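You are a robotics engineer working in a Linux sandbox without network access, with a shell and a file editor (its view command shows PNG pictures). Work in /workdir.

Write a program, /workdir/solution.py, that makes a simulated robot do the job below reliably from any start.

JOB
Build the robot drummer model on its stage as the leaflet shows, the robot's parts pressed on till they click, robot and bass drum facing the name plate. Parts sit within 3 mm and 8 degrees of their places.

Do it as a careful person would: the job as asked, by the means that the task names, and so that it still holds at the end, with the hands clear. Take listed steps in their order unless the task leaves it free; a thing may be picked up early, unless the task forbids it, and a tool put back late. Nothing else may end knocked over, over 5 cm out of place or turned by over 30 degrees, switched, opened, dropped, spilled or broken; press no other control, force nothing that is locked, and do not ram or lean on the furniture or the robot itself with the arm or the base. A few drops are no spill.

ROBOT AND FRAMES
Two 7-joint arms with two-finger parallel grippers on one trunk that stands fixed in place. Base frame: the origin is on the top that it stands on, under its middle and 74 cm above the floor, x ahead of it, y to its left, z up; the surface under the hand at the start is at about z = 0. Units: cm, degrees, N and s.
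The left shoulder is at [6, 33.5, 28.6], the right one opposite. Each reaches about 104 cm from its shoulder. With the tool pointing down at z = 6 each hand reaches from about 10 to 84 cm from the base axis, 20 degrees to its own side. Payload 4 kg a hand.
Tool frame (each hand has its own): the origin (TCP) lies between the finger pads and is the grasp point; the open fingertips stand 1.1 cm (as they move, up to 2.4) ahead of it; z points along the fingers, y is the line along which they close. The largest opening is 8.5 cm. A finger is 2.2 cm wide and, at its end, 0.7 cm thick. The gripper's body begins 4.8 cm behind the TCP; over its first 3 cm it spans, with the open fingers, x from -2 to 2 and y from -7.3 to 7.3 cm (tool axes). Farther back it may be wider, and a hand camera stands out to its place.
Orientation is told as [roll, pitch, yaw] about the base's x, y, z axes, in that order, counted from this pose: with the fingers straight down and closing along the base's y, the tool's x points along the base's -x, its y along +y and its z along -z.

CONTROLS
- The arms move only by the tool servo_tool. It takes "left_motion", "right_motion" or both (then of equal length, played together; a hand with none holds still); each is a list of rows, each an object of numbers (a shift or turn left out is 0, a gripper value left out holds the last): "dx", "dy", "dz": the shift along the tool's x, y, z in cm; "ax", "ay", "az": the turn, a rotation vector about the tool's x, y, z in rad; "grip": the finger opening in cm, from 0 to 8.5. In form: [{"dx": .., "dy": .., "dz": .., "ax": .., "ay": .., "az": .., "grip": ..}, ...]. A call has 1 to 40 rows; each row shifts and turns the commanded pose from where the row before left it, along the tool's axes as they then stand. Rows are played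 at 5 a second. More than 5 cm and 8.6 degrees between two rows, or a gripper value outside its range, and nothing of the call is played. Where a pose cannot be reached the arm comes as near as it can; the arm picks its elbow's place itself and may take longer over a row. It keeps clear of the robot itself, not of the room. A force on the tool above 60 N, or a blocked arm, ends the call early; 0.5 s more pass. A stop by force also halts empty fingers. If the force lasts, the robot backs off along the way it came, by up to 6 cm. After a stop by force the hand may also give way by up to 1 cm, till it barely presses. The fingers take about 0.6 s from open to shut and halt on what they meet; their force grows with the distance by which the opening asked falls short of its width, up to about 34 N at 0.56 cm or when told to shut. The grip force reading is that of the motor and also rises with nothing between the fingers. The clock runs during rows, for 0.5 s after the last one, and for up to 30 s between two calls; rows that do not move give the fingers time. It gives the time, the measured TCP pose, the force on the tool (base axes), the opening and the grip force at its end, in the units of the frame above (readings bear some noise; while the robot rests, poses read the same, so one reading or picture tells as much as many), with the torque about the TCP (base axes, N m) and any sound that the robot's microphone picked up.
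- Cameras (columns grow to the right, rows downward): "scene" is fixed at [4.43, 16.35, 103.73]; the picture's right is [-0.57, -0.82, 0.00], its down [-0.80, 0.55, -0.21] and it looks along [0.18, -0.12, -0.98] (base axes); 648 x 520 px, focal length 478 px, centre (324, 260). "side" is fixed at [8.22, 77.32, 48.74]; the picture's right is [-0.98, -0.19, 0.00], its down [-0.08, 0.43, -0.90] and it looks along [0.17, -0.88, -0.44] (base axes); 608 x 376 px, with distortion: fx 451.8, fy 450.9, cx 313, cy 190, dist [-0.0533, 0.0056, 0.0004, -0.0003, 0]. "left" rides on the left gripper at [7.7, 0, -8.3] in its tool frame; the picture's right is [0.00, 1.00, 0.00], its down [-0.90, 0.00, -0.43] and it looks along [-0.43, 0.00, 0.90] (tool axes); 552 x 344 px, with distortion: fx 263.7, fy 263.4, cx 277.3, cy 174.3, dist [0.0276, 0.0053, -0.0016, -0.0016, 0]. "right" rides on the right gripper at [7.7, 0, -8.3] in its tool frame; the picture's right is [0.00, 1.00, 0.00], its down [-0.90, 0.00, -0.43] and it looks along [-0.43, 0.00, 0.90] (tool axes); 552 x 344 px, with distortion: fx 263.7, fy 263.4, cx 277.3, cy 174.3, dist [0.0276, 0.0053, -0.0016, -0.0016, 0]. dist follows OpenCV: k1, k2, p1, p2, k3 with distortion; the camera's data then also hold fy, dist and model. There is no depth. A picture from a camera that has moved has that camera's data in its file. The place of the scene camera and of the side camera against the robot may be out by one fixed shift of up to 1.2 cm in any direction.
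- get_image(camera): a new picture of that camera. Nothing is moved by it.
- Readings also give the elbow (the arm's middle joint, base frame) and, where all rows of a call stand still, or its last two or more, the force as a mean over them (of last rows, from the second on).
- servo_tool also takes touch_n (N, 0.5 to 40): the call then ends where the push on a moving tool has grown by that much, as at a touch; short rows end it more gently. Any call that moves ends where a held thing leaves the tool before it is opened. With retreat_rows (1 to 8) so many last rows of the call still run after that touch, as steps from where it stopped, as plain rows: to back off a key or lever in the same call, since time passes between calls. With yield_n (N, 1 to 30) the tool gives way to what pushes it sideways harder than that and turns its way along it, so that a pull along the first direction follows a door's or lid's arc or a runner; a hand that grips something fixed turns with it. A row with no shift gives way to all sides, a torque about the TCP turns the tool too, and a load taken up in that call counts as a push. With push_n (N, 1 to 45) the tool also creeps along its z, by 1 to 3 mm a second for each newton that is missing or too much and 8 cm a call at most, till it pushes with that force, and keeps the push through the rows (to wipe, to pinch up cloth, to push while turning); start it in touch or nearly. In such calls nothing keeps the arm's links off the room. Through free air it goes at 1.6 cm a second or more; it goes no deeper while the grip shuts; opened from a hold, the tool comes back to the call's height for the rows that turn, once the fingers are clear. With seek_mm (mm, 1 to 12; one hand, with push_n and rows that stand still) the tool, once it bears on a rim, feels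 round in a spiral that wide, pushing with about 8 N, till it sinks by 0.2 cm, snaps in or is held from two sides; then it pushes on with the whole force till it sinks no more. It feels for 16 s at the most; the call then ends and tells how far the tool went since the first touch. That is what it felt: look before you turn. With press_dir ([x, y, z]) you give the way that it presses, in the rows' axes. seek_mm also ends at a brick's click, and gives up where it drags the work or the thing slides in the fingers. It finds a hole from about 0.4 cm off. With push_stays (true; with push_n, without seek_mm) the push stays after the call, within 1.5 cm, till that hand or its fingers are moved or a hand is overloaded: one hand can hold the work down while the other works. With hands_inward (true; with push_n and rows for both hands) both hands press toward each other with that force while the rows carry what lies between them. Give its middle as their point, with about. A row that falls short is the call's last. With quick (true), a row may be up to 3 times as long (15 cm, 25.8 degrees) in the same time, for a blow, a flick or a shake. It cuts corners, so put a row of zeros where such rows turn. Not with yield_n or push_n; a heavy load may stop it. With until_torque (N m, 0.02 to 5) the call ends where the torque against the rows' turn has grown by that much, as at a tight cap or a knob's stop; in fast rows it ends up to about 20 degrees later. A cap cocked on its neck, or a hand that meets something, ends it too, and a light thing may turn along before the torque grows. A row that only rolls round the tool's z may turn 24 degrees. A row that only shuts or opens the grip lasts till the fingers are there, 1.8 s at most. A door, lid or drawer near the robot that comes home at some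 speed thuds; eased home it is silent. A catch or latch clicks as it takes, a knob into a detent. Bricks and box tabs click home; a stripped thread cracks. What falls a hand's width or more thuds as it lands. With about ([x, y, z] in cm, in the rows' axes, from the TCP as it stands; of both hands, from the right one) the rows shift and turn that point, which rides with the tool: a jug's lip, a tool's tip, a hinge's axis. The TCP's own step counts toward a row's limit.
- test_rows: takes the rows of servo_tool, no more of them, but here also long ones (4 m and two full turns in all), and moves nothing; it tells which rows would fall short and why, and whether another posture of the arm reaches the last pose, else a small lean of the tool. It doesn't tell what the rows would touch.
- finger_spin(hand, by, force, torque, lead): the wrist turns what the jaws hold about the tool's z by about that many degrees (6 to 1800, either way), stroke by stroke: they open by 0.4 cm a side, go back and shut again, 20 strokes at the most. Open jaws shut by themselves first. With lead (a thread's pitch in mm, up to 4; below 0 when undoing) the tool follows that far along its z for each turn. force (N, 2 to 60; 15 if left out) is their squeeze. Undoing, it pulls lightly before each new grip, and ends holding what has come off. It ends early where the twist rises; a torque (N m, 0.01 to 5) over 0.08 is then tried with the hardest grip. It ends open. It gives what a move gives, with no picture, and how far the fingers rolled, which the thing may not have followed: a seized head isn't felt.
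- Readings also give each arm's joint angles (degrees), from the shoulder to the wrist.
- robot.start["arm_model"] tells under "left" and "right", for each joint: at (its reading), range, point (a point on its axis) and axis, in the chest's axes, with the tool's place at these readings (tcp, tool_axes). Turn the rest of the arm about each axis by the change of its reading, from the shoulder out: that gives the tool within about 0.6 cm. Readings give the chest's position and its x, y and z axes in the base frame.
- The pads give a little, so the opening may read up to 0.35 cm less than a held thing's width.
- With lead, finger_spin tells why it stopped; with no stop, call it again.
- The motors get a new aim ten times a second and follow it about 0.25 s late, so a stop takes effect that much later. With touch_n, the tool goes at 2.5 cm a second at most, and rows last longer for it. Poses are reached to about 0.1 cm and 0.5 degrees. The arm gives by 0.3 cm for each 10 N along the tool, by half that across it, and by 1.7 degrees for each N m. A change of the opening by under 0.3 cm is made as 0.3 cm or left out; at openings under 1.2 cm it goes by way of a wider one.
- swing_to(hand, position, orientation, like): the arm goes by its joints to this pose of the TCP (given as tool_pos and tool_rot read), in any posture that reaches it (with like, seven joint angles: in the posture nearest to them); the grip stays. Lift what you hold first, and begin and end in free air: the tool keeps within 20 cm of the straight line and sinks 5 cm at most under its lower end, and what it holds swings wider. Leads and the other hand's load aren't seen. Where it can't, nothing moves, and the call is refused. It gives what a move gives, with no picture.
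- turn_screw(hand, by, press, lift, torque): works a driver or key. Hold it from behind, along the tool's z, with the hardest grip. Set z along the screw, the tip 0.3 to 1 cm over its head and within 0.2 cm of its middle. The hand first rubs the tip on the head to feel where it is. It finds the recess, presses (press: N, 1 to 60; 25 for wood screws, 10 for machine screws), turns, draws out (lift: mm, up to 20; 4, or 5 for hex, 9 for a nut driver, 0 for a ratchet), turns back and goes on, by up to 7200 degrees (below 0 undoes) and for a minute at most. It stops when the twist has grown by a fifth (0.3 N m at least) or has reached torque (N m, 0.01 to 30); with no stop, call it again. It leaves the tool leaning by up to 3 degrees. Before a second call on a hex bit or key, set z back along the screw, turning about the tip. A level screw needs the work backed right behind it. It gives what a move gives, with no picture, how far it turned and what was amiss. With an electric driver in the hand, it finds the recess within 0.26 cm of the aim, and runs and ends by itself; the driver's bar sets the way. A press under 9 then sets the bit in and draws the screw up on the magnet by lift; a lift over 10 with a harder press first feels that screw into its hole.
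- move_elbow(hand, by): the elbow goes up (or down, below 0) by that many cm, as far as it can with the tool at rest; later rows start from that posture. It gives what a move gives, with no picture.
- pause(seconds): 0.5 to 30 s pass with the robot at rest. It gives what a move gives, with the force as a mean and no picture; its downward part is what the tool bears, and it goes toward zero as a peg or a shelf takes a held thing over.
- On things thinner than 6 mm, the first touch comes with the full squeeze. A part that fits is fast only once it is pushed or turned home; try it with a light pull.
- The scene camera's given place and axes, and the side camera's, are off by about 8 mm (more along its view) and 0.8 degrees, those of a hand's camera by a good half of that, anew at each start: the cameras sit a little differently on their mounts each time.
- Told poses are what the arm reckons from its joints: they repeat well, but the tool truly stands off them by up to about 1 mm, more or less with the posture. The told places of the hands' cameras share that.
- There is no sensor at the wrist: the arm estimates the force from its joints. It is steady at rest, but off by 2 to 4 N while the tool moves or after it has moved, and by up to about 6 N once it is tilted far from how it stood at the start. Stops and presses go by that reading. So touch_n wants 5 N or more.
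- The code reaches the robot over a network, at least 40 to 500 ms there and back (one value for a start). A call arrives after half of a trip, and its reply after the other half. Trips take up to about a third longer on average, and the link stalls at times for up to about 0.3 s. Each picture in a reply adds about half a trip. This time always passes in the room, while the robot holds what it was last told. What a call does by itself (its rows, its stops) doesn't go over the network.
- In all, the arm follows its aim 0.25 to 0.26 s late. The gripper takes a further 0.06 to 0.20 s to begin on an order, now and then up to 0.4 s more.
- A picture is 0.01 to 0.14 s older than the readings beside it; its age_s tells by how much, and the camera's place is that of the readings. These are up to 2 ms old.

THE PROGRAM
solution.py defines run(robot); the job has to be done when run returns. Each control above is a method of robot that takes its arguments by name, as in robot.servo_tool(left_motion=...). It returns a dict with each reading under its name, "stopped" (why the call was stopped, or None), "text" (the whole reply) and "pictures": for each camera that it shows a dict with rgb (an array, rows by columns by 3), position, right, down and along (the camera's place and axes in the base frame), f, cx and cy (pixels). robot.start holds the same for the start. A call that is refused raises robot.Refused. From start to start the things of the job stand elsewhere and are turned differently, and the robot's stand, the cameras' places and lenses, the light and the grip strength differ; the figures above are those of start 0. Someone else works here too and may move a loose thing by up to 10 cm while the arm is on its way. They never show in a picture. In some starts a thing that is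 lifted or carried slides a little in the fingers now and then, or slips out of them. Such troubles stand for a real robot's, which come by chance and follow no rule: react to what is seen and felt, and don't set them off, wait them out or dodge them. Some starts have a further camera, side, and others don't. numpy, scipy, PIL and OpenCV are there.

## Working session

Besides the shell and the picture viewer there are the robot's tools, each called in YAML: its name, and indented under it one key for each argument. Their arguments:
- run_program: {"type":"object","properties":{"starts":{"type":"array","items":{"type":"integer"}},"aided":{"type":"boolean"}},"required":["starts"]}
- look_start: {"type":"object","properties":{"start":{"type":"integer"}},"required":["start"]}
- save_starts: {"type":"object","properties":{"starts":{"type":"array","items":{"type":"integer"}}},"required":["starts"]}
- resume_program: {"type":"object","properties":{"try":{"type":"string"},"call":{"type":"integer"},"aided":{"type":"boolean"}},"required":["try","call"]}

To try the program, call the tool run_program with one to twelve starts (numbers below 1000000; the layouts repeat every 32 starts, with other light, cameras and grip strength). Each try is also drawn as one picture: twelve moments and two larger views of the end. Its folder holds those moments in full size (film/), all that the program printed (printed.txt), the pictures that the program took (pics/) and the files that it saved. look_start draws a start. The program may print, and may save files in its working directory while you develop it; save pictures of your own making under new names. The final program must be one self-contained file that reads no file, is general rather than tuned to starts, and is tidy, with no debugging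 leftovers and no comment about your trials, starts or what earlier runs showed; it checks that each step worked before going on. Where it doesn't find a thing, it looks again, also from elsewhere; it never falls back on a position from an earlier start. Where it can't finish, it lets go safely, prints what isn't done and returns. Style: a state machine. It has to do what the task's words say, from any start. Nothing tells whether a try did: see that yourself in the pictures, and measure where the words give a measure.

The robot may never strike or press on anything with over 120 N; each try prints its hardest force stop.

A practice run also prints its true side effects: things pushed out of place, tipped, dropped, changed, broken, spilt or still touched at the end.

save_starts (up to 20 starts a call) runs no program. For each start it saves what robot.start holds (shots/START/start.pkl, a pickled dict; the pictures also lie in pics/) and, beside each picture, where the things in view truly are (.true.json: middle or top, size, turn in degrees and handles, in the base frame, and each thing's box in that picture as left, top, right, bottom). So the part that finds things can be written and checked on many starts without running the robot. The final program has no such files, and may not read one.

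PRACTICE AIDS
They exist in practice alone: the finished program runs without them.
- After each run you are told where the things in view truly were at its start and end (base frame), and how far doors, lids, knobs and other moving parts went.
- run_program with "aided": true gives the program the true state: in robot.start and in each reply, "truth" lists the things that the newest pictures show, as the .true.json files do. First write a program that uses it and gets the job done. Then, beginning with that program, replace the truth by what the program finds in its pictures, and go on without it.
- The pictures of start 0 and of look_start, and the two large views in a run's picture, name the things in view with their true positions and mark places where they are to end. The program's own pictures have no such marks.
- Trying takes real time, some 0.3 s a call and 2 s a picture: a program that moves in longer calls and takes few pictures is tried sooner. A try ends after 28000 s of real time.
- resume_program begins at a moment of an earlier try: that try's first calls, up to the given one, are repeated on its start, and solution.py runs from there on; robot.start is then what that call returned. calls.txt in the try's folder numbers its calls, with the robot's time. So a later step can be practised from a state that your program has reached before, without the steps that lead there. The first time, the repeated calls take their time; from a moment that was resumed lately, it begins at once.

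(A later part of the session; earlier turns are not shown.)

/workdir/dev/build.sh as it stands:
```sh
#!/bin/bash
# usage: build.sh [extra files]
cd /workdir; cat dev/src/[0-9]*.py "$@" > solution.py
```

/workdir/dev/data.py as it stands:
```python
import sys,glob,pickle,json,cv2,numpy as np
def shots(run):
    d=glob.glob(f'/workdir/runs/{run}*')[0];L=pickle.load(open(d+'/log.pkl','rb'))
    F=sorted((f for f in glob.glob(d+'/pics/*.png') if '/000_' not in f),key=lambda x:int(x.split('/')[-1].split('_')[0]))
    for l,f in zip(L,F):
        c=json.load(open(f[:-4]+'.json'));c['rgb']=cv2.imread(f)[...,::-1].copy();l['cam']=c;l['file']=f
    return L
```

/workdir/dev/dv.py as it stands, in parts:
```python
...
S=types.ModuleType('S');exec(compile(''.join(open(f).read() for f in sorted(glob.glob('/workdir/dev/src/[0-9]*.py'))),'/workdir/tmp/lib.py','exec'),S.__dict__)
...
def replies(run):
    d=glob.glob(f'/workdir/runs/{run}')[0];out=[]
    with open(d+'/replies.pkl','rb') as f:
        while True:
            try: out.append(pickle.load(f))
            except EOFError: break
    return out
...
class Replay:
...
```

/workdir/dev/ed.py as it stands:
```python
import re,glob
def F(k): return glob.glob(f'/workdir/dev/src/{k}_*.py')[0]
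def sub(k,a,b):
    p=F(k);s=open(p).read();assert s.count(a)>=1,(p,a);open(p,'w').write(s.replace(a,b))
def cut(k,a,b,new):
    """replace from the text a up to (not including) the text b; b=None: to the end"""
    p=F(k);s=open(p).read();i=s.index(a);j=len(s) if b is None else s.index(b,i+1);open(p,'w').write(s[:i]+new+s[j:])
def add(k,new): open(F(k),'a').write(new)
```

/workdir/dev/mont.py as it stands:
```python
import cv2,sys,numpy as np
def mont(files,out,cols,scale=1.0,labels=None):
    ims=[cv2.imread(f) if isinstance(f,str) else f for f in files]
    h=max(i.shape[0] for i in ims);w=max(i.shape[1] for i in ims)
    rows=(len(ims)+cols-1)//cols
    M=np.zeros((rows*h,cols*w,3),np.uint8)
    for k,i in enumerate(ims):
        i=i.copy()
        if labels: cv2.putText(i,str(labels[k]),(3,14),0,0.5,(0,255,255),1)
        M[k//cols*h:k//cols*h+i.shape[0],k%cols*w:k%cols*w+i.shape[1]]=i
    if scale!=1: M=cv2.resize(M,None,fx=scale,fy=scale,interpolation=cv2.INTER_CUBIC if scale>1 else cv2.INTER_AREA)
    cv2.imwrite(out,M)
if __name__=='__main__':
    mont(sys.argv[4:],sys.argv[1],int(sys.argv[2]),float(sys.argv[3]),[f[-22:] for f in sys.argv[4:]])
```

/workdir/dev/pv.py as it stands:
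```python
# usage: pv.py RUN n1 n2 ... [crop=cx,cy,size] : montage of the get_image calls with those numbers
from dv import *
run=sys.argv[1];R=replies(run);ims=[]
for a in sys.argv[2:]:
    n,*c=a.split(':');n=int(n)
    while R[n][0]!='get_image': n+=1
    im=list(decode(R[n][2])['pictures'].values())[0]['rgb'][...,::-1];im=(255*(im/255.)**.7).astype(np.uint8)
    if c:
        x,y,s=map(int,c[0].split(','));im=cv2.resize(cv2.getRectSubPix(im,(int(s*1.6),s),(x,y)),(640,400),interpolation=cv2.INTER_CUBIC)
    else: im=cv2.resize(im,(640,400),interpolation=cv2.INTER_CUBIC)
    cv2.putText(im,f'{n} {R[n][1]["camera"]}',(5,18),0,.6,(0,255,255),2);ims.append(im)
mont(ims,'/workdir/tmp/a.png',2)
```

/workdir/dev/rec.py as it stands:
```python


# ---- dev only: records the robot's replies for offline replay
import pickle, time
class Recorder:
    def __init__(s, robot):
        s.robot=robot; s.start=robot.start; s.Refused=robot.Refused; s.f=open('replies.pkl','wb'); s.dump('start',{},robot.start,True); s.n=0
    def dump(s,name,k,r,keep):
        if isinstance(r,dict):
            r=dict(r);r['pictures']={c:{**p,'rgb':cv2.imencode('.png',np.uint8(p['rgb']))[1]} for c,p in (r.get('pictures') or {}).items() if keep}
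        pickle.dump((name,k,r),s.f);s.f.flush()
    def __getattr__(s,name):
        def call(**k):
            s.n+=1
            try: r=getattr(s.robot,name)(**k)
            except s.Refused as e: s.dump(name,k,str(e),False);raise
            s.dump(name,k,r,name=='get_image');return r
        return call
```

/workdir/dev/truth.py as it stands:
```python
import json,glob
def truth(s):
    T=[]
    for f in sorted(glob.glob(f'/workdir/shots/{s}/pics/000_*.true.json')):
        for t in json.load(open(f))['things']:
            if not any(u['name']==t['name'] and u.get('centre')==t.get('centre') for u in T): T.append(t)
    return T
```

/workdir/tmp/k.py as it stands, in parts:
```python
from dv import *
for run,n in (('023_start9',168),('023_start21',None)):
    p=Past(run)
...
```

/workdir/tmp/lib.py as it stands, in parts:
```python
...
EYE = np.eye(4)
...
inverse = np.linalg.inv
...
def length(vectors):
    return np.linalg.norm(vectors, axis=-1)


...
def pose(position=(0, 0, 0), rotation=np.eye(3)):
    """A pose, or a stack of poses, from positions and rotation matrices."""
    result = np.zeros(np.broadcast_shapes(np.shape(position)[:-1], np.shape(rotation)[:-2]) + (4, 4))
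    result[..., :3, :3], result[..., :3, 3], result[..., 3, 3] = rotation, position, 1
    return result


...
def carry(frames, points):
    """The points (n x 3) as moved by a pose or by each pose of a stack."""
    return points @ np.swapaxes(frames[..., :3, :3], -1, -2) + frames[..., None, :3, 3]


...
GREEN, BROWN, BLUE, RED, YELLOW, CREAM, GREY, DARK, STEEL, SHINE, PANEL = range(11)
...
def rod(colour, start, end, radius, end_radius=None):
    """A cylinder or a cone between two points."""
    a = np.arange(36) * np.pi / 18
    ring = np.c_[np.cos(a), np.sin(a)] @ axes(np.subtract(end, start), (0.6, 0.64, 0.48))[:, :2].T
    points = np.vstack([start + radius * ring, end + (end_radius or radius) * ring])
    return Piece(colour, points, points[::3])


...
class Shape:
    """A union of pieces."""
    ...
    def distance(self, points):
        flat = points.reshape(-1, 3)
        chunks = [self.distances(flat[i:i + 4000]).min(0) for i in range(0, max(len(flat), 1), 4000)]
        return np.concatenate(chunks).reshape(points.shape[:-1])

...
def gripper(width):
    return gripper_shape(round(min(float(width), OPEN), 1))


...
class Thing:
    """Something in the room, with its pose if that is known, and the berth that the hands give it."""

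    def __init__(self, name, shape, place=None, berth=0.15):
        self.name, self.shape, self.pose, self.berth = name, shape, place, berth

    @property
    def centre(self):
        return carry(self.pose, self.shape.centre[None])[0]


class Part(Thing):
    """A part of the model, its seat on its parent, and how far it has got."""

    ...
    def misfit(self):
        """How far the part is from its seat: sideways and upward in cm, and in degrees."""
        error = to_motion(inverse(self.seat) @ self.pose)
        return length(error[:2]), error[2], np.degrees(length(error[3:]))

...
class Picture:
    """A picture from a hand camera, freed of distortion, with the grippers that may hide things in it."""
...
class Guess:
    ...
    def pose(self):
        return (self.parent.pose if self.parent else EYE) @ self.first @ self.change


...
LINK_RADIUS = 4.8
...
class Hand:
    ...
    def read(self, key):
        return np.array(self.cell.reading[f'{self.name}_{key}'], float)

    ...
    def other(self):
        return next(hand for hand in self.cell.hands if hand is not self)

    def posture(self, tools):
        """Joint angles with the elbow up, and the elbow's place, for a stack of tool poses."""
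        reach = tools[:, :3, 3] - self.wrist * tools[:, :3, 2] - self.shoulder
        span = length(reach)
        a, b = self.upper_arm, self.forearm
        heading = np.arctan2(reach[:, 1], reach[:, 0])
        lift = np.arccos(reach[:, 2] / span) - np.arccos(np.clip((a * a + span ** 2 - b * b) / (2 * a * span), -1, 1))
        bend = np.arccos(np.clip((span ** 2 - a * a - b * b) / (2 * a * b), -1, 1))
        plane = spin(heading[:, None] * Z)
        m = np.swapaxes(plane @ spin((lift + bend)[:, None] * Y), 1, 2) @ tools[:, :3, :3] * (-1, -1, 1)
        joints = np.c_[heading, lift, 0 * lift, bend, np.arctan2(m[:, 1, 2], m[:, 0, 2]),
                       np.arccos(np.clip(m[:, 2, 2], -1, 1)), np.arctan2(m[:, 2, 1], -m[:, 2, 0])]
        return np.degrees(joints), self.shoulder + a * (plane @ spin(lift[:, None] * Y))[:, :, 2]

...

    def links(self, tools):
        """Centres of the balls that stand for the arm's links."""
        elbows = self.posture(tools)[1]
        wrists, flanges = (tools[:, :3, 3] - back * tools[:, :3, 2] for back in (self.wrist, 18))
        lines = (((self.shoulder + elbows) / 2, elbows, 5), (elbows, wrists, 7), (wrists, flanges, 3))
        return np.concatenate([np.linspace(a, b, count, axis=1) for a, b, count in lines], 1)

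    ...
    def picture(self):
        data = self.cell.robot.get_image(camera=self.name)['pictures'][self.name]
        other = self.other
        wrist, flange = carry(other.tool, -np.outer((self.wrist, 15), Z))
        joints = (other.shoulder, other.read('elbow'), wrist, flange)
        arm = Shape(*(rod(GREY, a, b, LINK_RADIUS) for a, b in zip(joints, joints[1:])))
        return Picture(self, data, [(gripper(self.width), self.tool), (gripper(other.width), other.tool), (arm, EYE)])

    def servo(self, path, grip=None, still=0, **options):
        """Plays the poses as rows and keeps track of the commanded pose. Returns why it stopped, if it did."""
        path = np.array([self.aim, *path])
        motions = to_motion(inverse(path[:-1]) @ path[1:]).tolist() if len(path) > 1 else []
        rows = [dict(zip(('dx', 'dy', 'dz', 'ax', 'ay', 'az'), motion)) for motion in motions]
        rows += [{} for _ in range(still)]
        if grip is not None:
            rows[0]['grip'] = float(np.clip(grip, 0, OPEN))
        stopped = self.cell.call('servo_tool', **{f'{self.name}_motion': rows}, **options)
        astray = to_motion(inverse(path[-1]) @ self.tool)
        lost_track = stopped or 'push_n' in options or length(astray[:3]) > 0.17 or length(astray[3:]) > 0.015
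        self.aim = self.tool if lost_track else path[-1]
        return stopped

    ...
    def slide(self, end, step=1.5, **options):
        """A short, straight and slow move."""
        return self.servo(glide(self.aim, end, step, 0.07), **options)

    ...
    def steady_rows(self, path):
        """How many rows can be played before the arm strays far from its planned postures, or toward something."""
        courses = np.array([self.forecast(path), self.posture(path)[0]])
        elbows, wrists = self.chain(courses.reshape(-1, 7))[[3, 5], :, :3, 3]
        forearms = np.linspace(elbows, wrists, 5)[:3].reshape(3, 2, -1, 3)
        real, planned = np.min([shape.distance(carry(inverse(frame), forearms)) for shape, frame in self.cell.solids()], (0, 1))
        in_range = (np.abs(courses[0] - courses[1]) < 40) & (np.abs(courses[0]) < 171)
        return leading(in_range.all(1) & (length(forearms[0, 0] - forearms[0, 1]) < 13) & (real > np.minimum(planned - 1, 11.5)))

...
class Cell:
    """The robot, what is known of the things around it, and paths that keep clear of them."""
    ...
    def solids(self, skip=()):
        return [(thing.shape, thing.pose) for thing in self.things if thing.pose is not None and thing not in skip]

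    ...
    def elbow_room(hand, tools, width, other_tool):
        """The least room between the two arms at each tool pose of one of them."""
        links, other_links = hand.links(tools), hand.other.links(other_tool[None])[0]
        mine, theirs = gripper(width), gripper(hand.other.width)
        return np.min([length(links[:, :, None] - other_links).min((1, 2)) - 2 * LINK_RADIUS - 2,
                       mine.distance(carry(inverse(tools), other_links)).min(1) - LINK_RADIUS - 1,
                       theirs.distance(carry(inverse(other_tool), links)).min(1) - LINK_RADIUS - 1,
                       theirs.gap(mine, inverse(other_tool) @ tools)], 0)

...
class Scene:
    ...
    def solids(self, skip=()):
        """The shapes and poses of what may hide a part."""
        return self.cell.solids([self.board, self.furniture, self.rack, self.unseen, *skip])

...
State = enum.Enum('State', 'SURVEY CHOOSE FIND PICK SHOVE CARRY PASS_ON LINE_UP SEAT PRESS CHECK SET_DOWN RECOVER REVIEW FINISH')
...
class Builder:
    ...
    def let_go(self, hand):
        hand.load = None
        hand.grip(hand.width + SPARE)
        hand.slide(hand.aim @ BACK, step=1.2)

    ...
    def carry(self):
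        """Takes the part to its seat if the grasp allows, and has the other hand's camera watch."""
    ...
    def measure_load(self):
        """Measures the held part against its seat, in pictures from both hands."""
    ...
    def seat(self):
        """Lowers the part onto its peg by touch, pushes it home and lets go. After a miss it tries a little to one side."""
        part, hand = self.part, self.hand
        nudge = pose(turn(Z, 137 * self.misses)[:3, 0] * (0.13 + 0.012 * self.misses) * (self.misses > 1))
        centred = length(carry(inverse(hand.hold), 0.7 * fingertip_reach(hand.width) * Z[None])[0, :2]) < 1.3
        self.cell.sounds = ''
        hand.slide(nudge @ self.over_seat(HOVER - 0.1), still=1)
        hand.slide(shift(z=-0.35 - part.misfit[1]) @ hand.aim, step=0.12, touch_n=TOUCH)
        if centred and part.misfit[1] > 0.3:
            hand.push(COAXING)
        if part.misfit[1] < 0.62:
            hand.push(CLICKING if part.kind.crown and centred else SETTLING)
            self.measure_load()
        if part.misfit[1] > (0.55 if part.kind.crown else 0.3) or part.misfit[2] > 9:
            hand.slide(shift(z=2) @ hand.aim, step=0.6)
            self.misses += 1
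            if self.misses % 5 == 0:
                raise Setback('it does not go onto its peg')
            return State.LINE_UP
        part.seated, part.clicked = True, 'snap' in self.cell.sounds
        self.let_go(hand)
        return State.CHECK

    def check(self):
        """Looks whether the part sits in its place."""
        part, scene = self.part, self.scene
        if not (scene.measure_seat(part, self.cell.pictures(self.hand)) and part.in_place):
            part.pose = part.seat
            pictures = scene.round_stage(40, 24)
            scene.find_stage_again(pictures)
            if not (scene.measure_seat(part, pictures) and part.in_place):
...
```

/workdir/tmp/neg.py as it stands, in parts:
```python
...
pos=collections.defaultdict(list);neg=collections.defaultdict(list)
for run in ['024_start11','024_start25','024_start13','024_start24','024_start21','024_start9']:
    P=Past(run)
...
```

```bash
cd /workdir; python3 dev/sm.py '025*' | cut -c1-330; head -24 runs/025_start9/log.txt | cut -c1-170; awk '/FIND bass/,/FIND large tom/' runs/025_start9/log.txt | cut -c1-190
```

```text
== 025_start9
 444 #0 left arm: fii P SHOVE fiii P(r-lean 1.68/1.55 t17) c PASS(l 1.20/1.20 t9) c~ L.. S h0.17 p8>0.14 k pr p30* k
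 661 #95 head: fiii P(l 2.60/2.65 t10) c L.. S h0.70 p12>0.46 p28*>0.03 k
 794 #158 snare dru: fi P(r 4.37/4.40 t1) c L.. S h0.01 p8>-0.00 k
 880 #205 floor tom: fi P(l 4.51/4.60 t15) c L.. S h-0.01 p8>-0.02 k
 962 #238 bass drum: fi P(l 3.99/4.00 t1) c L.. S h0.10 p8>0.08 k
1037 #281 large tom: fi P(r 3.99/4.00 t14) c L.. S h-0.07 p8>-0.10 k
1102 #318 small tom: fi P !! it is not where it was#328  fi P(r 3.04/3.00 t15) c L... S h0.78 p12>0.75 L.. S h0.77 p12>0.74 L.. S h0.79 p12>0.75 L.. S h0.79 p12>0.76 L.. S h0.78 p12>0.74 !! it does not go onto its peg#398  c L.. S h0.80 p12>0.76 L.. S h-0.06 p8>-0.07 k
1238 #429 large cymstand: f !! the left arm fell short of its path#436  fi P(l 1.20/1.20 t15) c L.. S h0.07 p8>0.05 k
1342 #480 small cymstand: fi P(r 1.20/1.20 t15) c L.. S h-0.02 p8>-0.04 k
1410 #514 large cym: fi P(l 1.28/1.30 t15) c L.. S h-0.05 p8>-0.06 k
1481 #548 small cym: fi P(r 1.28/1.30 t15) c L.. S h-0.05 p8>-0.06 k
1556 #588 : REVIEW FINISH
1594 #602 3 82.9580: END
 444 #0 FIND left arm left
 462 #7    confirm left arm True 0.46 False [ 22.2  -40.71   0.73  72.21 -65.39  69.88]
 472 #11    confirm left arm True 0.51 True [ 22.14 -40.69   0.73  72.39 -65.47  69.57]
 472 #11 PICK left arm left
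 472 #11 SHOVE left arm left
 496 #18 FIND left arm right
 522 #28    confirm left arm False 0.12 False [ 23.41 -41.97   0.73  72.39 -65.47  69.57]
 522 #28    confirm left arm True 0.45 False [ 23.41 -41.27   0.85  78.24 -63.45  73.45]
 524 #30    confirm left arm True 0.56 True [ 23.36 -41.3    0.76  76.91 -61.84  74.66]
 524 #30 PICK left arm right
 536 #33    refine True 0.68 [-0.02  0.01 -0.01 -0.06  0.28  0.03]
 541 #36    grip right-LEAN at [ 23.37 -41.16   0.91] g [ 2.61 -0.16  0.78] [-0.98  0.17  0.  ] w 1.68/1.55 tilt 17
 542 #37 CARRY left arm right
 542 #38    load True 0.67 [ 0.05  0.01  0.01 -1.11  1.35  0.44]
 542 #38 PASS_ON left arm right
 564 #50    load True 0.68 [ 0.03  0.1  -0.04 -1.2  -0.87 -0.19]
 564 #50    refine True 0.64 [-0.08  0.06  0.04  1.3   8.25 -0.63]
 570 #53    grip left at [ 27.31 -14.76  11.41] g [ 0.   -3.6   2.58] [ 0.    0.34 -0.94] w 1.20/1.20 tilt 9
 573 #55 CARRY left arm left
 573 #56    load True 0.61 [ 0.03 -0.01 -0.02  0.06  0.55  0.09]
 586 #59    no way right [42.24 -4.87 16.13] [-0.54 -0.   -0.84]
 602 #61    watch [  0.08 -18.78   7.84] own [-13.31   0.27  11.09]
 602 #61 LINE_UP left arm left
 602 #63    load True 0.60 [-0.05  0.04  0.07  0.13  0.09 -0.06]
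 962 #238 FIND bass drum left
 987 #248    confirm bass drum True 0.51 True [ 39.79  18.42   0.91   0.47   0.29 -90.86]
 987 #248 PICK bass drum left
 994 #252    refine True 0.51 [-0.07  0.    0.02 -0.01  0.44 -0.02]
1000 #255    grip left at [39.79 18.49  0.93] g [0.   0.   6.07] [ 0.  0. -1.] w 3.99/4.00 tilt 1
1002 #256 CARRY bass drum left
1002 #257    load True 0.49 [ 0.05 -0.03 -0.08  0.26  0.37  0.22]
1023 #266    watch [ 13.07 -22.76  17.51] own [-0.16 -7.63 17.46]
1023 #266 LINE_UP bass drum left
1023 #268    load True 0.56 [ 0.02 -0.03 -0.    0.05  0.17  0.01]
1023 #268    measure 2 [0.74 0.56] stage [-0.03  0.05 -0.11] [ 0.01 -0.09  3.51 -0.04  0.25 -0.27]
1027 #272    load True 0.53 [ 0.05  0.    0.03  0.    0.09 -0.14]
1027 #272    measure 2 [0.74 0.52] stage [0.02 0.01 0.  ] [ 0.02  0.04  1.23  0.27 -0.14 -0.07]
1027 #272 SEAT bass drum left
1032 #274    stop left row 12 ( [28.71 -1.5   8.58] [-1.9  0.1  1.5] h 0.10
1033 #275    push (8,) {} [ 0.01 -0.03 -0.02]  [-2.5  1.   7.6] h 0.08
1033 #277    load True 0.52 [ 0.03 -0.    0.02  0.01  0.06 -0.01]
1033 #277    measure 2 [0.74 0.52] stage [0.02 0.   0.02] [ 0.06  0.01  0.07  0.33  0.11 -0.02]
1037 #279 CHECK bass drum left
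1037 #281    measure 2 [0.77 0.53] stage [-0.02 -0.01 -0.02] [ 0.   -0.    0.05  0.22  0.51 -0.11]
1037 #281 FIND large tom left
```

```bash
cd /workdir && awk '/#318 FIND/,/#440 /' runs/025_start9/log.txt | cut -c1-200 | egrep -v " load |LINE_UP|SEAT" | head -70; tail -5 runs/025_start9/log.txt | cut -c1-700; dev/py dev/pv.py 025_start9 356 357 424 425
```

```text
1102 #318 FIND small tom right
1111 #323    confirm small tom True 0.36 True [   4.77   11.9    -0.14   -1.06    1.05 -123.2 ]
1111 #323 PICK small tom right
1128 #328    refine False 0.19 [ 0.  0. -0. -0. -0. -0.]
1128 #328   !! it is not where it was
1128 #328 RECOVER small tom right
1130 #331    measure 2 [0.6] stage [-0.11  0.01  0.09]
1130 #331 FIND small tom right
1135 #335    confirm small tom True 0.32 True [   4.7    11.98   -0.13    1.86    3.74 -123.2 ]
1135 #335 PICK small tom right
1138 #337    refine True 0.29 [-0.02  0.01  0.09 -0.14 -0.43 -0.  ]
1144 #340    grip right at [ 4.72 11.98 -0.05] g [-0.26  0.31  3.42] [ 0.17 -0.2  -0.97] w 3.04/3.00 tilt 15
1145 #341 CARRY small tom right
1161 #346    watch [-18.37  10.59  14.27] own [-3.45  4.15 16.96]
1161 #348    measure 2 [0.86 0.37 0.67] stage [ 0.08 -0.03 -0.09] [ 0.13 -0.08  3.67 -1.08 -1.38  0.  ] [-0.01  0.01  0.04 -0.09 -0.13  1.43]
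1164 #352    measure 2 [0.86 0.37 0.66] stage [ 0.02 -0.   -0.01] [-0.03 -0.18  1.34 -1.37  0.3  -0.  ] [-0.01  0.02  0.04 -0.03 -0.15  1.5 ]
1166 #355    measure 2 [0.86 0.38 0.64] stage [-0.01  0.02  0.01] [-0.03  0.01  1.2   0.25  0.02  0.  ] [-0.01  0.02  0.04 -0.03 -0.11  1.41]
1170 #357    stop right row 7 (r [28.89 -4.23 14.61] [-1.9 -1.4  1.7] h 0.78
1171 #358    push (12,) {} [ 0.03  0.01 -0.03]  [-2.3 -2.8 10.7] h 0.75
1173 #361    measure 2 [0.87 0.37 0.67] stage [-0.01 -0.02 -0.01] [ 0.06  0.02  2.33  0.58 -0.59 -0.  ] [-0.    0.03  0.04 -0.04 -0.07  1.34]
1175 #365    measure 2 [0.85 0.37 0.68] stage [ 0.01  0.01 -0.01] [-0.06 -0.04  1.29 -0.5   0.46 -0.  ] [-0.01  0.04  0.04  0.01 -0.08  1.43]
1179 #367    stop right row 6 (r [28.91 -4.24 14.58] [-3.1 -2.   2.3] h 0.77
1181 #368    push (12,) {} [ 0.03  0.01 -0.03]  [-3.2 -3.5  9.9] h 0.74
1182 #371    measure 2 [0.86 0.36 0.65] stage [-0.    0.01  0.01] [ 0.04 -0.01  2.3   0.16 -0.47 -0.  ] [-0.01  0.03  0.04 -0.08 -0.1   1.37]
1185 #375    measure 2 [0.84 0.37 0.68] stage [-0.01 -0.01  0.01] [0.01 0.09 1.18 0.01 0.45 0.  ] [-0.01  0.04  0.04 -0.01 -0.11  1.46]
1188 #377    stop right row 7 (r [29.   -4.36 14.6 ] [-2.3 -1.4  1.1] h 0.79
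1190 #378    push (12,) {} [ 0.01  0.02 -0.04]  [-2.9 -3.6 11.9] h 0.75
1191 #381    measure 2 [0.85 0.36 0.66] stage [-0.   -0.01 -0.02] [-0.08  0.14  2.21  0.26 -0.17 -0.  ] [-0.    0.03  0.04 -0.06 -0.1   1.87]
1194 #384    measure 2 [0.86 0.36 0.67] stage [0.01 0.   0.  ] [ 0.   -0.01  1.29 -0.74  0.3  -0.  ] [-0.    0.04  0.04 -0.02 -0.1   1.92]
1197 #386    stop right row 6 (r [29.11 -4.1  14.6 ] [-1.2 -1.6  2.4] h 0.79
1199 #387    push (12,) {} [ 0.    0.02 -0.03]  [-1.6 -3.2 10.4] h 0.76
1200 #390    measure 2 [0.86 0.35 0.68] stage [ 0.   -0.01 -0.  ] [-0.1  -0.14  2.3   0.4  -0.46 -0.  ] [ 0.01  0.02  0.04 -0.06 -0.05  1.73]
1203 #394    measure 2 [0.86 0.37 0.67] stage [-0.02  0.03  0.01] [-0.02  0.03  1.27 -0.1   0.64 -0.  ] [ 0.    0.03  0.04 -0.01 -0.05  1.85]
1207 #396    stop right row 6 (r [28.7  -4.36 14.6 ] [-1.5 -1.2  2.7] h 0.78
1208 #397    push (12,) {} [ 0.03  0.02 -0.04]  [-2.1 -3.1 11.5] h 0.74
1210 #398   !! it does not go onto its peg
1210 #398 RECOVER small tom right
1211 #401    measure 2 [0.85] stage [ 0.01  0.01 -0.  ]
1211 #401 CARRY small tom right
1214 #404    watch [-18.36  10.58  14.23] own [-3.18  4.13 17.13]
1214 #406    measure 2 [0.86 0.35 0.67] stage [-0.01 -0.01 -0.02] [ 0.14 -0.16  3.74 -2.56 -2.45  0.  ] [-0.01  0.02  0.04 -0.14 -0.04  1.82]
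1218 #410    measure 2 [0.86 0.37 0.68] stage [ 0.01 -0.    0.02] [-0.02  0.01  1.23 -0.36  0.31 -0.  ] [-0.01  0.03  0.04 -0.05 -0.08  2.  ]
1222 #412    stop right row 7 (r [29.12 -4.34 14.6 ] [-2.3 -1.2  2.6] h 0.80
1223 #413    push (12,) {} [ 0.01  0.01 -0.04]  [-3.  -3.3 11.3] h 0.76
1224 #416    measure 2 [0.86 0.38 0.68] stage [-0.02 -0.   -0.  ] [-0.11  0.18  2.33  0.29 -0.45 -0.  ] [-0.01  0.03  0.04 -0.09 -0.08  2.18]
1227 #420    measure 2 [0.86 0.35 0.66] stage [ 0.01  0.   -0.01] [-0.02 -0.05  1.3  -0.66  0.28 -0.  ] [-0.01  0.03  0.04 -0.06 -0.08  2.27]
1232 #422    stop right row 13 ( [28.94 -4.05 13.76] [-1.5 -1.1  3.5] h -0.06
1234 #423    push (8,) {} [-0.02  0.03 -0.01]  [-1.1 -2.3  7.8] h -0.07
1234 #425    measure 2 [0.87 0.32 0.66] stage [-0.   -0.02 -0.  ] [ 0.02 -0.09 -0.02  1.14  1.23  0.  ] [-0.02  0.03  0.04  0.03 -0.2   3.69]
1238 #427 CHECK small tom right
1238 #429    measure 2 [0.87 0.42 0.66] stage [-0.    0.01  0.01] [-0.    0.   -0.06 -0.74 -0.26  0.  ] [-0.01  0.01  0.04 -0.12 -0.13  3.38]
1238 #429 FIND large cymbal's stand right
1256 #436   !! the left arm fell short of its path
1256 #436 RECOVER large cymbal's stand right
1256 #438    measure 2 [0.77] stage [-0.01 -0.03  0.16]
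1256 #438 FIND large cymbal's stand right
1291 #452    confirm large cymbal's stand True 0.52 True [ 30.15  15.51   0.83  -0.14  -0.08 143.45]
1291 #452 PICK large cymbal's stand right
1302 #456    refine True 0.18 [ 0.02  0.08  0.05 -0.01 -0.03  0.  ]
1304 #457    stop left row 1 (l [31.75 14.57 13.14] [-1.5  0.1  0.2] 
1308 #459    grip left at [30.09 15.46  0.88] g [-0.29 -0.05  6.61] [ 0.25  0.04 -0.97] w 1.20/1.20 tilt 15
1310 #460 CARRY large cymbal's stand left
1328 #465    watch [-21.16   5.68  22.94] own [ 4.05 -8.77 15.99]
1328 #467    measure 2 [0.88 0.36] stage [-0.02  0.02 -0.1 ] [ 0.05 -0.01  3.59  0.53 -0.38 -0.  ]
1331 #471    measure 2 [0.86 0.36] stage [-0.01  0.04 -0.01] [ 0.02  0.01  1.22  0.19 -0.17 -0.  ]
1336 #473    stop left row 14 ( [28.94  8.14  9.14] [-3.2 -0.5  1.4] h 0.07
1338 #474    push (8,) {} [ 0.01 -0.02 -0.02]  [-4.1  0.4  8.5] h 0.05
1338 #476    measure 2 [0.85 0.35] stage [ 0.01 -0.02  0.02] [-0.06 -0.02  0.05 -0.23  0.11 -0.  ]
1342 #478 CHECK large cymbal's stand left
1342 #480    measure 2 [0.86 0.44] stage [-0.01  0.02 -0.04] [-0.02 -0.03  0.01 -0.14 -0.07  0.  ]
1556 #588    measure 2 [0.84 0.73 0.31] stage [-0.01 -0.    0.01] [-0.01  0.01 -0.01 -0.01 -0.62  0.  ] [ 0.   -0.01  0.   -0.05  0.   -0.  ]
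1556 #588 REVIEW  right
1583 #596    measure 3 [0.69 0.46 0.48 0.55 0.58 0.58 0.46 0.43 0.61 0.54 0.49 0.39 0.39 0.81 0.79] stage [-0.01  0.05 -0.05] [ 0.   -0.01 -0.   -0.14  0.05 -0.5 ] [ 0.   -0.02 -0.01  0.13 -0.22 -0.17] [ 0.01 -0.    0.06 -0.14  0.2  -0.29] [ 0.    0.01  0.05 -0.15  0.14 -0.2 ] [ 0.    0.03  0.06 -0.12  0.2  -0.02] [ 0.01 -0.01  0.01  0.06  0.17  0.  ] [ 0.    0.01 -0.03 -0.04  0.   -0.  ] [-0.01  0.03  0.04  0.12 -0.06  3.5 ] [ 0.04 -0.03 -0.07 -0.18  0.16 -0.  ] [-0.02 -0.   -0.07 -0.26 -0.23  0.  ] [-0.03 -0.    0.01  0.08 -0.05 -0.  ] [ 0.02 -0.01 -0.   -0.11  0.17 -0.  ] [ 0.01 -0.01 -0.03 -0.07  0.19 -0.  ] [-0.01 -0.03 -0.01  0.07  0.11  0.  ]
1583 #596 FINISH  right
1594 #602 END 3 82.95804346
```

View /workdir/tmp/a.png

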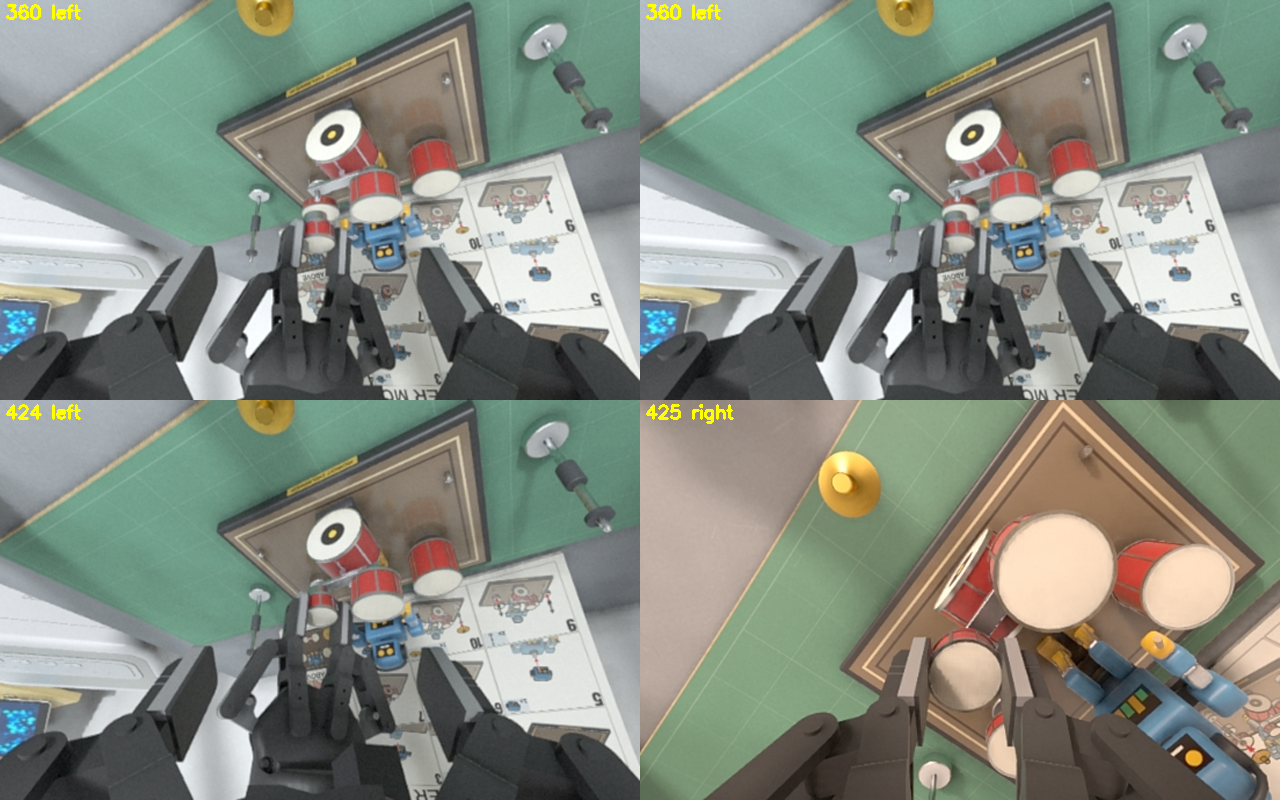

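```bash
cd /workdir && dev/py tmp/j.py 025_start9 426 446 | cut -c1-420; dev/py tmp/j.py 024_start9 818 842 | cut -c1-420; cat tmp/j.py
```

```text
426 servo_ r 1 1236 [28.92 -4.03 13.76] [  0.  10. -53.] [ 46.  21.   4. 118. -17.  42.  98.] [ 17. -22.  68.] 
427 servo_ r 5 1238 [29.49 -4.87 18.95] [  0.  10. -53.] [ 45.  15.   5. 114. -15.  51.  95.] [ 14. -26.  69.] 
430 servo_ r 13 1242 [31.19 18.49 13.38] [  -0.  -22. -107.] [ 70.  65.  19.  35. -12. 104.  14.] [19.  3. 46.] 
432 servo_ l 36 1254 [ 8.02 11.1  25.78] [-11.  10. -18.] [ 90. -12.  21. 128. -11.  62. 133.] [ 7. 42. 70.] 
433 swing_to REF it found no way there; nothing moved
434 servo_ l 6 1255 [ 8.01 11.1  25.76] [-11.  10. -18.] [ 90. -12.  21. 128. -11.  62. 133.] [ 7. 42. 70.] 
435 swing_to REF it found no way there; nothing moved
436 servo_ l 5 1256 [ 8.01 11.1  25.76] [-11.  10. -18.] [ 90. -12.  21. 128. -11.  62. 133.] [ 7. 42. 70.] 
439 servo_ r 3 1258 [31.2  18.49 13.41] [  -0.  -22. -107.] [ 70.  65.  19.  35. -12. 104.  14.] [19.  3. 46.] 
441 servo_ l 36 1268 [17.2  29.67 35.5 ] [  9. -10.  24.] [ 75. -27.  11. 118.  16.  98.  91.] [ 2. 52. 66.] 
442 servo_ l 3 1269 [17.28 29.97 37.03] [ 4. -7. 29.] [ 73. -31.  14. 115.  14.  99.  91.] [ 0. 54. 65.] 
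443 swing_ l 0 1272 [17.34 30.01 37.05] [ 5. -7. 29.] [ 37. -28.   0. 114.   8.  95. 114.] [-10.  45.  66.] 
444 servo_ l 11 1274 [18.5  40.32 39.16] [ 7. -6. 59.] [ 28. -27.  17. 110.  16. 101. 110.] [-10.  42.  66.] 
445 swing_ l 0 1277 [18.5  40.46 39.21] [ 7. -6. 59.] [ -9. -24.   1. 109.  10.  96. 131.] [-11.  31.  67.] 
819 servo_ r 5 1765 [ 28.62 -11.01  12.65] [   0.  -15. -126.] [ 66.  28.  27. 113. -10.  57.  21.] [ 15. -15.  66.] 
820 servo_ l 21 1770 [23.87  4.78 27.26] [  5. -21.  -3.] [ 41.   7. -39. 112.  28.  66.  90.] [10. 31. 70.] 
821 servo_ l 2 1771 [23.11  1.71 27.17] [  5. -20.  -5.] [ 44.  11. -40. 108.  30.  68.  87.] [12. 28. 70.] 
822 servo_ l 2 1772 [22.13 -1.48 27.05] [  5. -19.  -6.] [ 48.  15. -41. 104.  32.  70.  85.] [14. 26. 69.] 
823 swing_ l 0 1775 [22.17 -1.5  27.04] [  5. -19.  -6.] [ 80.  11.  -0. 105.  22.  65.  96.] [ 8. 25. 70.] 
824 servo_ l 11 1780 [19.54 -7.33 26.41] [  5. -18. -10.] [136.  43.  92.  99. -29.  72. 146.] [-14.  12.  59.] 
825 swing_to REF it found no way there; nothing moved
826 move_e l 0 1781 [19.53 -7.31 26.42] [  5. -18. -10.] [137.  43.  92.  99. -29.  71. 146.] [-14.  12.  59.] 
827 swing_to REF it found no way there; nothing moved
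828 move_e l 0 1782 [19.53 -7.31 26.42] [  5. -18. -10.] [137.  43.  92.  99. -29.  71. 146.] [-14.  12.  59.] 
829 servo_ l 2 1782 [19.53 -7.31 26.42] [  5. -18. -10.] [137.  43.  92.  99. -29.  71. 146.] [-14.  12.  59.] 
830 swing_to REF it found no way there; nothing moved
831 move_e l 0 1783 [19.53 -7.31 26.42] [  5. -18. -10.] [137.  43.  92.  99. -29.  71. 146.] [-14.  12.  59.] 
832 swing_to REF it found no way there; nothing moved
833 move_e l 0 1784 [19.53 -7.31 26.42] [  5. -18. -10.] [137.  43.  92.  99. -29.  71. 146.] [-14.  12.  59.] 
834 servo_ l 2 1785 [19.53 -7.31 26.42] [  5. -18. -10.] [137.  43.  92.  99. -29.  71. 146.] [-14.  12.  59.] 
838 servo_ r 3 1787 [ 28.7  -11.01  12.66] [   0.  -15. -126.] [ 66.  28.  27. 113. -10.  57.  21.] [ 15. -15.  66.] 
839 swing_to REF it found no way there; nothing moved
840 move_e l 0 1788 [19.53 -7.31 26.42] [  5. -18. -10.] [137.  43.  92.  99. -29.  71. 146.] [-14.  12.  59.] 
841 servo_ l 2 1789 [17.91 -8.04 22.28] [  2. -19. -13.] [139.  41.  86. 106. -30.  60. 146.] [-15.  14.  60.] 
from dv import *
R=replies(sys.argv[1])
a,b=int(sys.argv[2]),int(sys.argv[3])
for i in range(a,b):
    n,k,r=R[i]
    if n=='get_image': continue
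    if not isinstance(r,dict): print(i,n,'REF',r[:200]);continue
    h='left' if ('left_motion' in k or k.get('hand')=='left') else 'right'
    rows=len(k.get(h+'_motion',[]))
    print(i,n[:6],h[0],rows,'%.0f'%r['clock'],np.array(r[h+'_tool_pos']),np.array(r[h+'_tool_rot']).round(),np.array(r[h+'_joint angles']).round(),np.array(r[h+'_elbow']).round(),(r['stopped'] or '')[:150])
```

```bash
cd /workdir && cat > tmp/near.py <<'E'
from dv import *
import itertools
out=[]
for run in ['024_start11','024_start25','024_start13','024_start24','024_start21','024_start9','025_start9','023_start2','023_start5','023_start8','023_start9','023_start21']:
    rp=Replay(run);c=S.Cell(rp);R=rp.R
    for i,(n,k,r) in enumerate(R):
        if n!='servo_tool' or not isinstance(r,dict): continue
        c.reading=r;L=[]
        for h in c.hands:
            t=h.tool;e=h.read('elbow');w=t[:3,3]-h.wrist*t[:3,2];f=t[:3,3]-15*t[:3,2]
            L.append(np.concatenate([np.linspace(h.shoulder,e,10),np.linspace(e,w,10),np.linspace(w,f,4)]))
        D=S.length(L[0][:,None]-L[1]);a,b=np.unravel_index(D.argmin(),D.shape)
        txt=r['text'];flag=[w for w in ('short','itself','own','other arm','longer') if w in txt]
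        out.append((D.min(),run,i,a,b,flag,txt[:0]))
out.sort()
seen=set()
for o in out[:150]:
    key=(o[1],o[2]//12)
    if key in seen: continue
    seen.add(key);print('%.1f'%o[0],*o[1:6])
R=replies('025_start9');print(R[432][2]['text'][:700]);R=replies('024_start9');print(R[824][2]['text'][:700])
E
dev/py tmp/near.py
```

```text
10.0 023_start21 418 19 2 []
10.0 023_start21 421 19 2 []
10.6 024_start24 259 19 2 []
10.7 025_start9 29 19 2 []
10.8 024_start24 267 19 2 []
11.3 023_start2 202 19 2 []
11.4 024_start9 834 19 12 ['short']
11.4 025_start9 439 22 12 []
11.4 024_start9 824 19 12 ['short']
11.4 024_start9 126 2 19 []
11.7 024_start9 672 3 19 []
11.7 024_start9 668 3 19 []
11.7 024_start9 117 2 19 []
12.0 023_start5 432 19 3 []
12.1 023_start5 444 21 3 []
12.3 024_start13 248 12 13 []
12.3 025_start9 430 22 8 []
12.6 024_start24 436 19 2 []
12.6 023_start8 193 22 0 []
12.7 024_start24 431 19 2 []
12.8 024_start13 235 12 13 []
12.9 024_start9 238 19 2 []
13.0 024_start9 184 11 19 []
13.1 024_start9 150 19 5 []
13.1 023_start9 473 22 19 []
13.1 023_start21 639 19 3 []
13.1 023_start2 493 2 19 []
13.1 024_start25 502 19 2 []
13.2 024_start25 505 19 2 []
13.2 024_start9 143 19 3 []
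13.3 023_start2 489 2 19 []
13.4 023_start9 461 22 19 []
13.5 023_start5 239 19 2 []
13.5 023_start5 242 19 2 []
13.5 024_start24 184 12 19 []
13.6 024_start9 171 12 19 []
13.6 023_start5 512 19 3 []
13.7 024_start13 540 22 19 []
13.9 024_start21 179 22 0 []
14.1 024_start21 541 19 2 []
14.1 024_start25 221 19 3 []
14.2 024_start24 171 12 19 []
14.3 025_start9 180 0 22 []
14.3 024_start9 719 0 22 []
14.3 025_start9 178 1 22 []
14.3 024_start21 358 17 19 []
14.3 024_start9 625 0 22 []
14.4 024_start9 622 0 22 []
14.4 024_start25 449 22 5 []
14.4 024_start25 203 12 19 []
14.4 023_start8 226 0 22 []
14.5 023_start8 229 0 22 []
clock: 1254.2
left_tool_pos: [8.02, 11.1, 25.78]
left_tool_rot: [-10.6, 10.1, -17.7]
left_contact_force: [-2.4, 0.5, 0.5]
left_torque: [-0.19, -0.36, 0.05]
left_width: 8.53
left_gripper_force: 0.1
left_joint angles: [89.8, -12.4, 20.9, 128.2, -11.4, 61.7, 132.8]
left_elbow: [6.6, 41.81, 69.68]
left hand out of reach, approached as far as the arm can: row 34 (row 34: the arm would meet the other arm; short by 1.2 cm and 1.0 degrees)
right_tool_pos: [31.2, 18.49, 13.41]
right_tool_rot: [-0.1, -22.5, -106.6]
right_contact_force: [-0.2, -0.4, 0.9]
right_torque: [0.16, -0.2, 0.14]
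right_width: 8.53
right_gripper_force: 0.1
right_joint angles: [70.3, 64.6, 19.2, 34.7, -12.1, 104.1, 14.3]
right_elb
clock: 1779.7
left_tool_pos: [19.54, -7.33, 26.41]
left_tool_rot: [4.7, -18.5, -9.6]
left_contact_force: [-2.8, 0.9, 0.2]
left_torque: [-0.12, -0.47, -0.15]
left_width: 8.48
left_gripper_force: 0.1
left_joint angles: [136.5, 42.9, 91.6, 98.6, -29.2, 71.5, 146.4]
left_elbow: [-14.3, 12.09, 59.0]
left hand out of reach, approached as far as the arm can: row 3 (row 3: the arm would meet the robot's body; short by 3.3 cm and 2.0 degrees)
right_tool_pos: [28.61, -11.02, 12.65]
right_tool_rot: [0.3, -14.8, -125.9]
right_contact_force: [-0.1, -2.4, 0.5]
right_torque: [0.38, -0.05, -0.13]
right_width: 1.2
right_gripper_force: 34.6
right_joint angles: [65.9, 27.7, 27.1, 113.3, -10.0, 56.6, 20.7]
righ
```

```bash
cd /workdir && cat > tmp/e1.py <<'E'
from ed import *
sub(40,'''    def links(self, tools):
        """Centres of the balls that stand for the arm's links."""
        elbows = self.posture(tools)[1]
''','''    def links(self, tools, sag=0):
        """Centres of the balls that stand for the arm's links, with the elbow this far off its planned place."""
        elbows = self.posture(tools)[1] + sag
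''')
sub(40,'''        links, other_links = hand.links(tools), hand.other.links(other_tool[None])[0]
        mine, theirs = gripper(width), gripper(hand.other.width)
''','''        other = hand.other
        stays = length(other_tool[:3, 3] - other.aim[:3, 3]) < 10
        other_links = other.links(other_tool[None], stays * (other.read('elbow') - other.posture(other.aim[None])[1]))[0]
        links, mine, theirs = hand.links(tools), gripper(width), gripper(other.width)
''')
sub(40,'''        other = self.other
        wrist, flange = carry(other.tool, -np.outer((self.wrist, 15), Z))
        joints = (other.shoulder, other.read('elbow'), wrist, flange)
        arm = Shape(*(rod(GREY, a, b, LINK_RADIUS) for a, b in zip(joints, joints[1:])))
        return Picture(self, data, [(gripper(self.width), self.tool), (gripper(other.width), other.tool), (arm, EYE)])
''','''        return Picture(self, data, [*((gripper(hand.width), hand.tool) for hand in self.cell.hands), (self.other.arm, EYE)])
''')
sub(40,'''    def posture(self, tools):''','''    @property
    def arm(self):
        """The shape of the arm as it stands."""
        joints = (self.shoulder, self.read('elbow'), *carry(self.tool, -np.outer((self.wrist, 15), Z)))
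        return Shape(*(rod(GREY, a, b, LINK_RADIUS) for a, b in zip(joints, joints[1:])))

    def posture(self, tools):''')
sub(40,'''        real, planned = np.min([shape.distance(carry(inverse(frame), forearms)) for shape, frame in self.cell.solids()], (0, 1))
''','''        solids = [*self.cell.solids(), (self.other.arm, EYE)]
        real, planned = np.min([shape.distance(carry(inverse(frame), forearms)) for shape, frame in solids], (0, 1))
''')
sub(70,'''        part.seated, part.clicked = True, 'snap' in self.cell.sounds
        self.let_go(hand)
        return State.CHECK
''','''        part.seated, part.clicked = True, 'snap' in self.cell.sounds
        self.straighten(part.parent)
        self.let_go(hand)
        return State.CHECK

    def straighten(self, parent):
        """Turns what the held part stands on back into line, if it has been turned within the play of its peg."""
        if parent is not self.scene.stage and not parent.clicked and not parent.kind.is_round and parent.misfit[2] > 2:
            self.hand.slide(pose((parent.seat - parent.pose)[:3] @ self.part.offset[:, 3]) @ self.hand.aim, step=0.1, still=2)
            self.measure_load()
''')
E
dev/py tmp/e1.py; dev/build.sh dev/rec.py dev/log.py; python3 dev/lint.py | grep -v "unused local"; cat dev/fake_run.py | head -30
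```

```text
unused globals []
long [733, 784, 1430, 1441, 1651, 1675, 1692, 2011, 2014, 2029, 2035, 2057, 2058, 2060, 2061, 2062, 2063, 2064, 2066]
import sys,os;sys.path[:0]=['/workdir','/workdir/dev']
import solution as S, numpy as np
from fake import Fake
np.set_printoptions(precision=1,suppress=True,linewidth=170)
os.chdir('/tmp');f=Fake(int(sys.argv[1]),S)
og=f.get_image
def gi(camera):
    T=f.T[camera];print(camera,T[:3,3],T[:3,2],f.r['clock']);return og(camera)
f.get_image=gi
S.run(f)
```

```bash
cd /workdir && cat > tmp/e1.py <<'E'
from ed import *
sub(70,'''        part.seated, part.clicked = True, 'snap' in self.cell.sounds
        self.straighten(part.parent)
''','''        self.straighten(part.parent)
        part.seated, part.clicked = True, 'snap' in self.cell.sounds
''')
E
dev/py tmp/e1.py; dev/build.sh dev/rec.py dev/log.py; python3 -c "import solution"; df -h /workdir | tail -1; du -sh runs
```

```text
/dev/vda        252G  4.9G   77G   6% /
3.3G	runs
```

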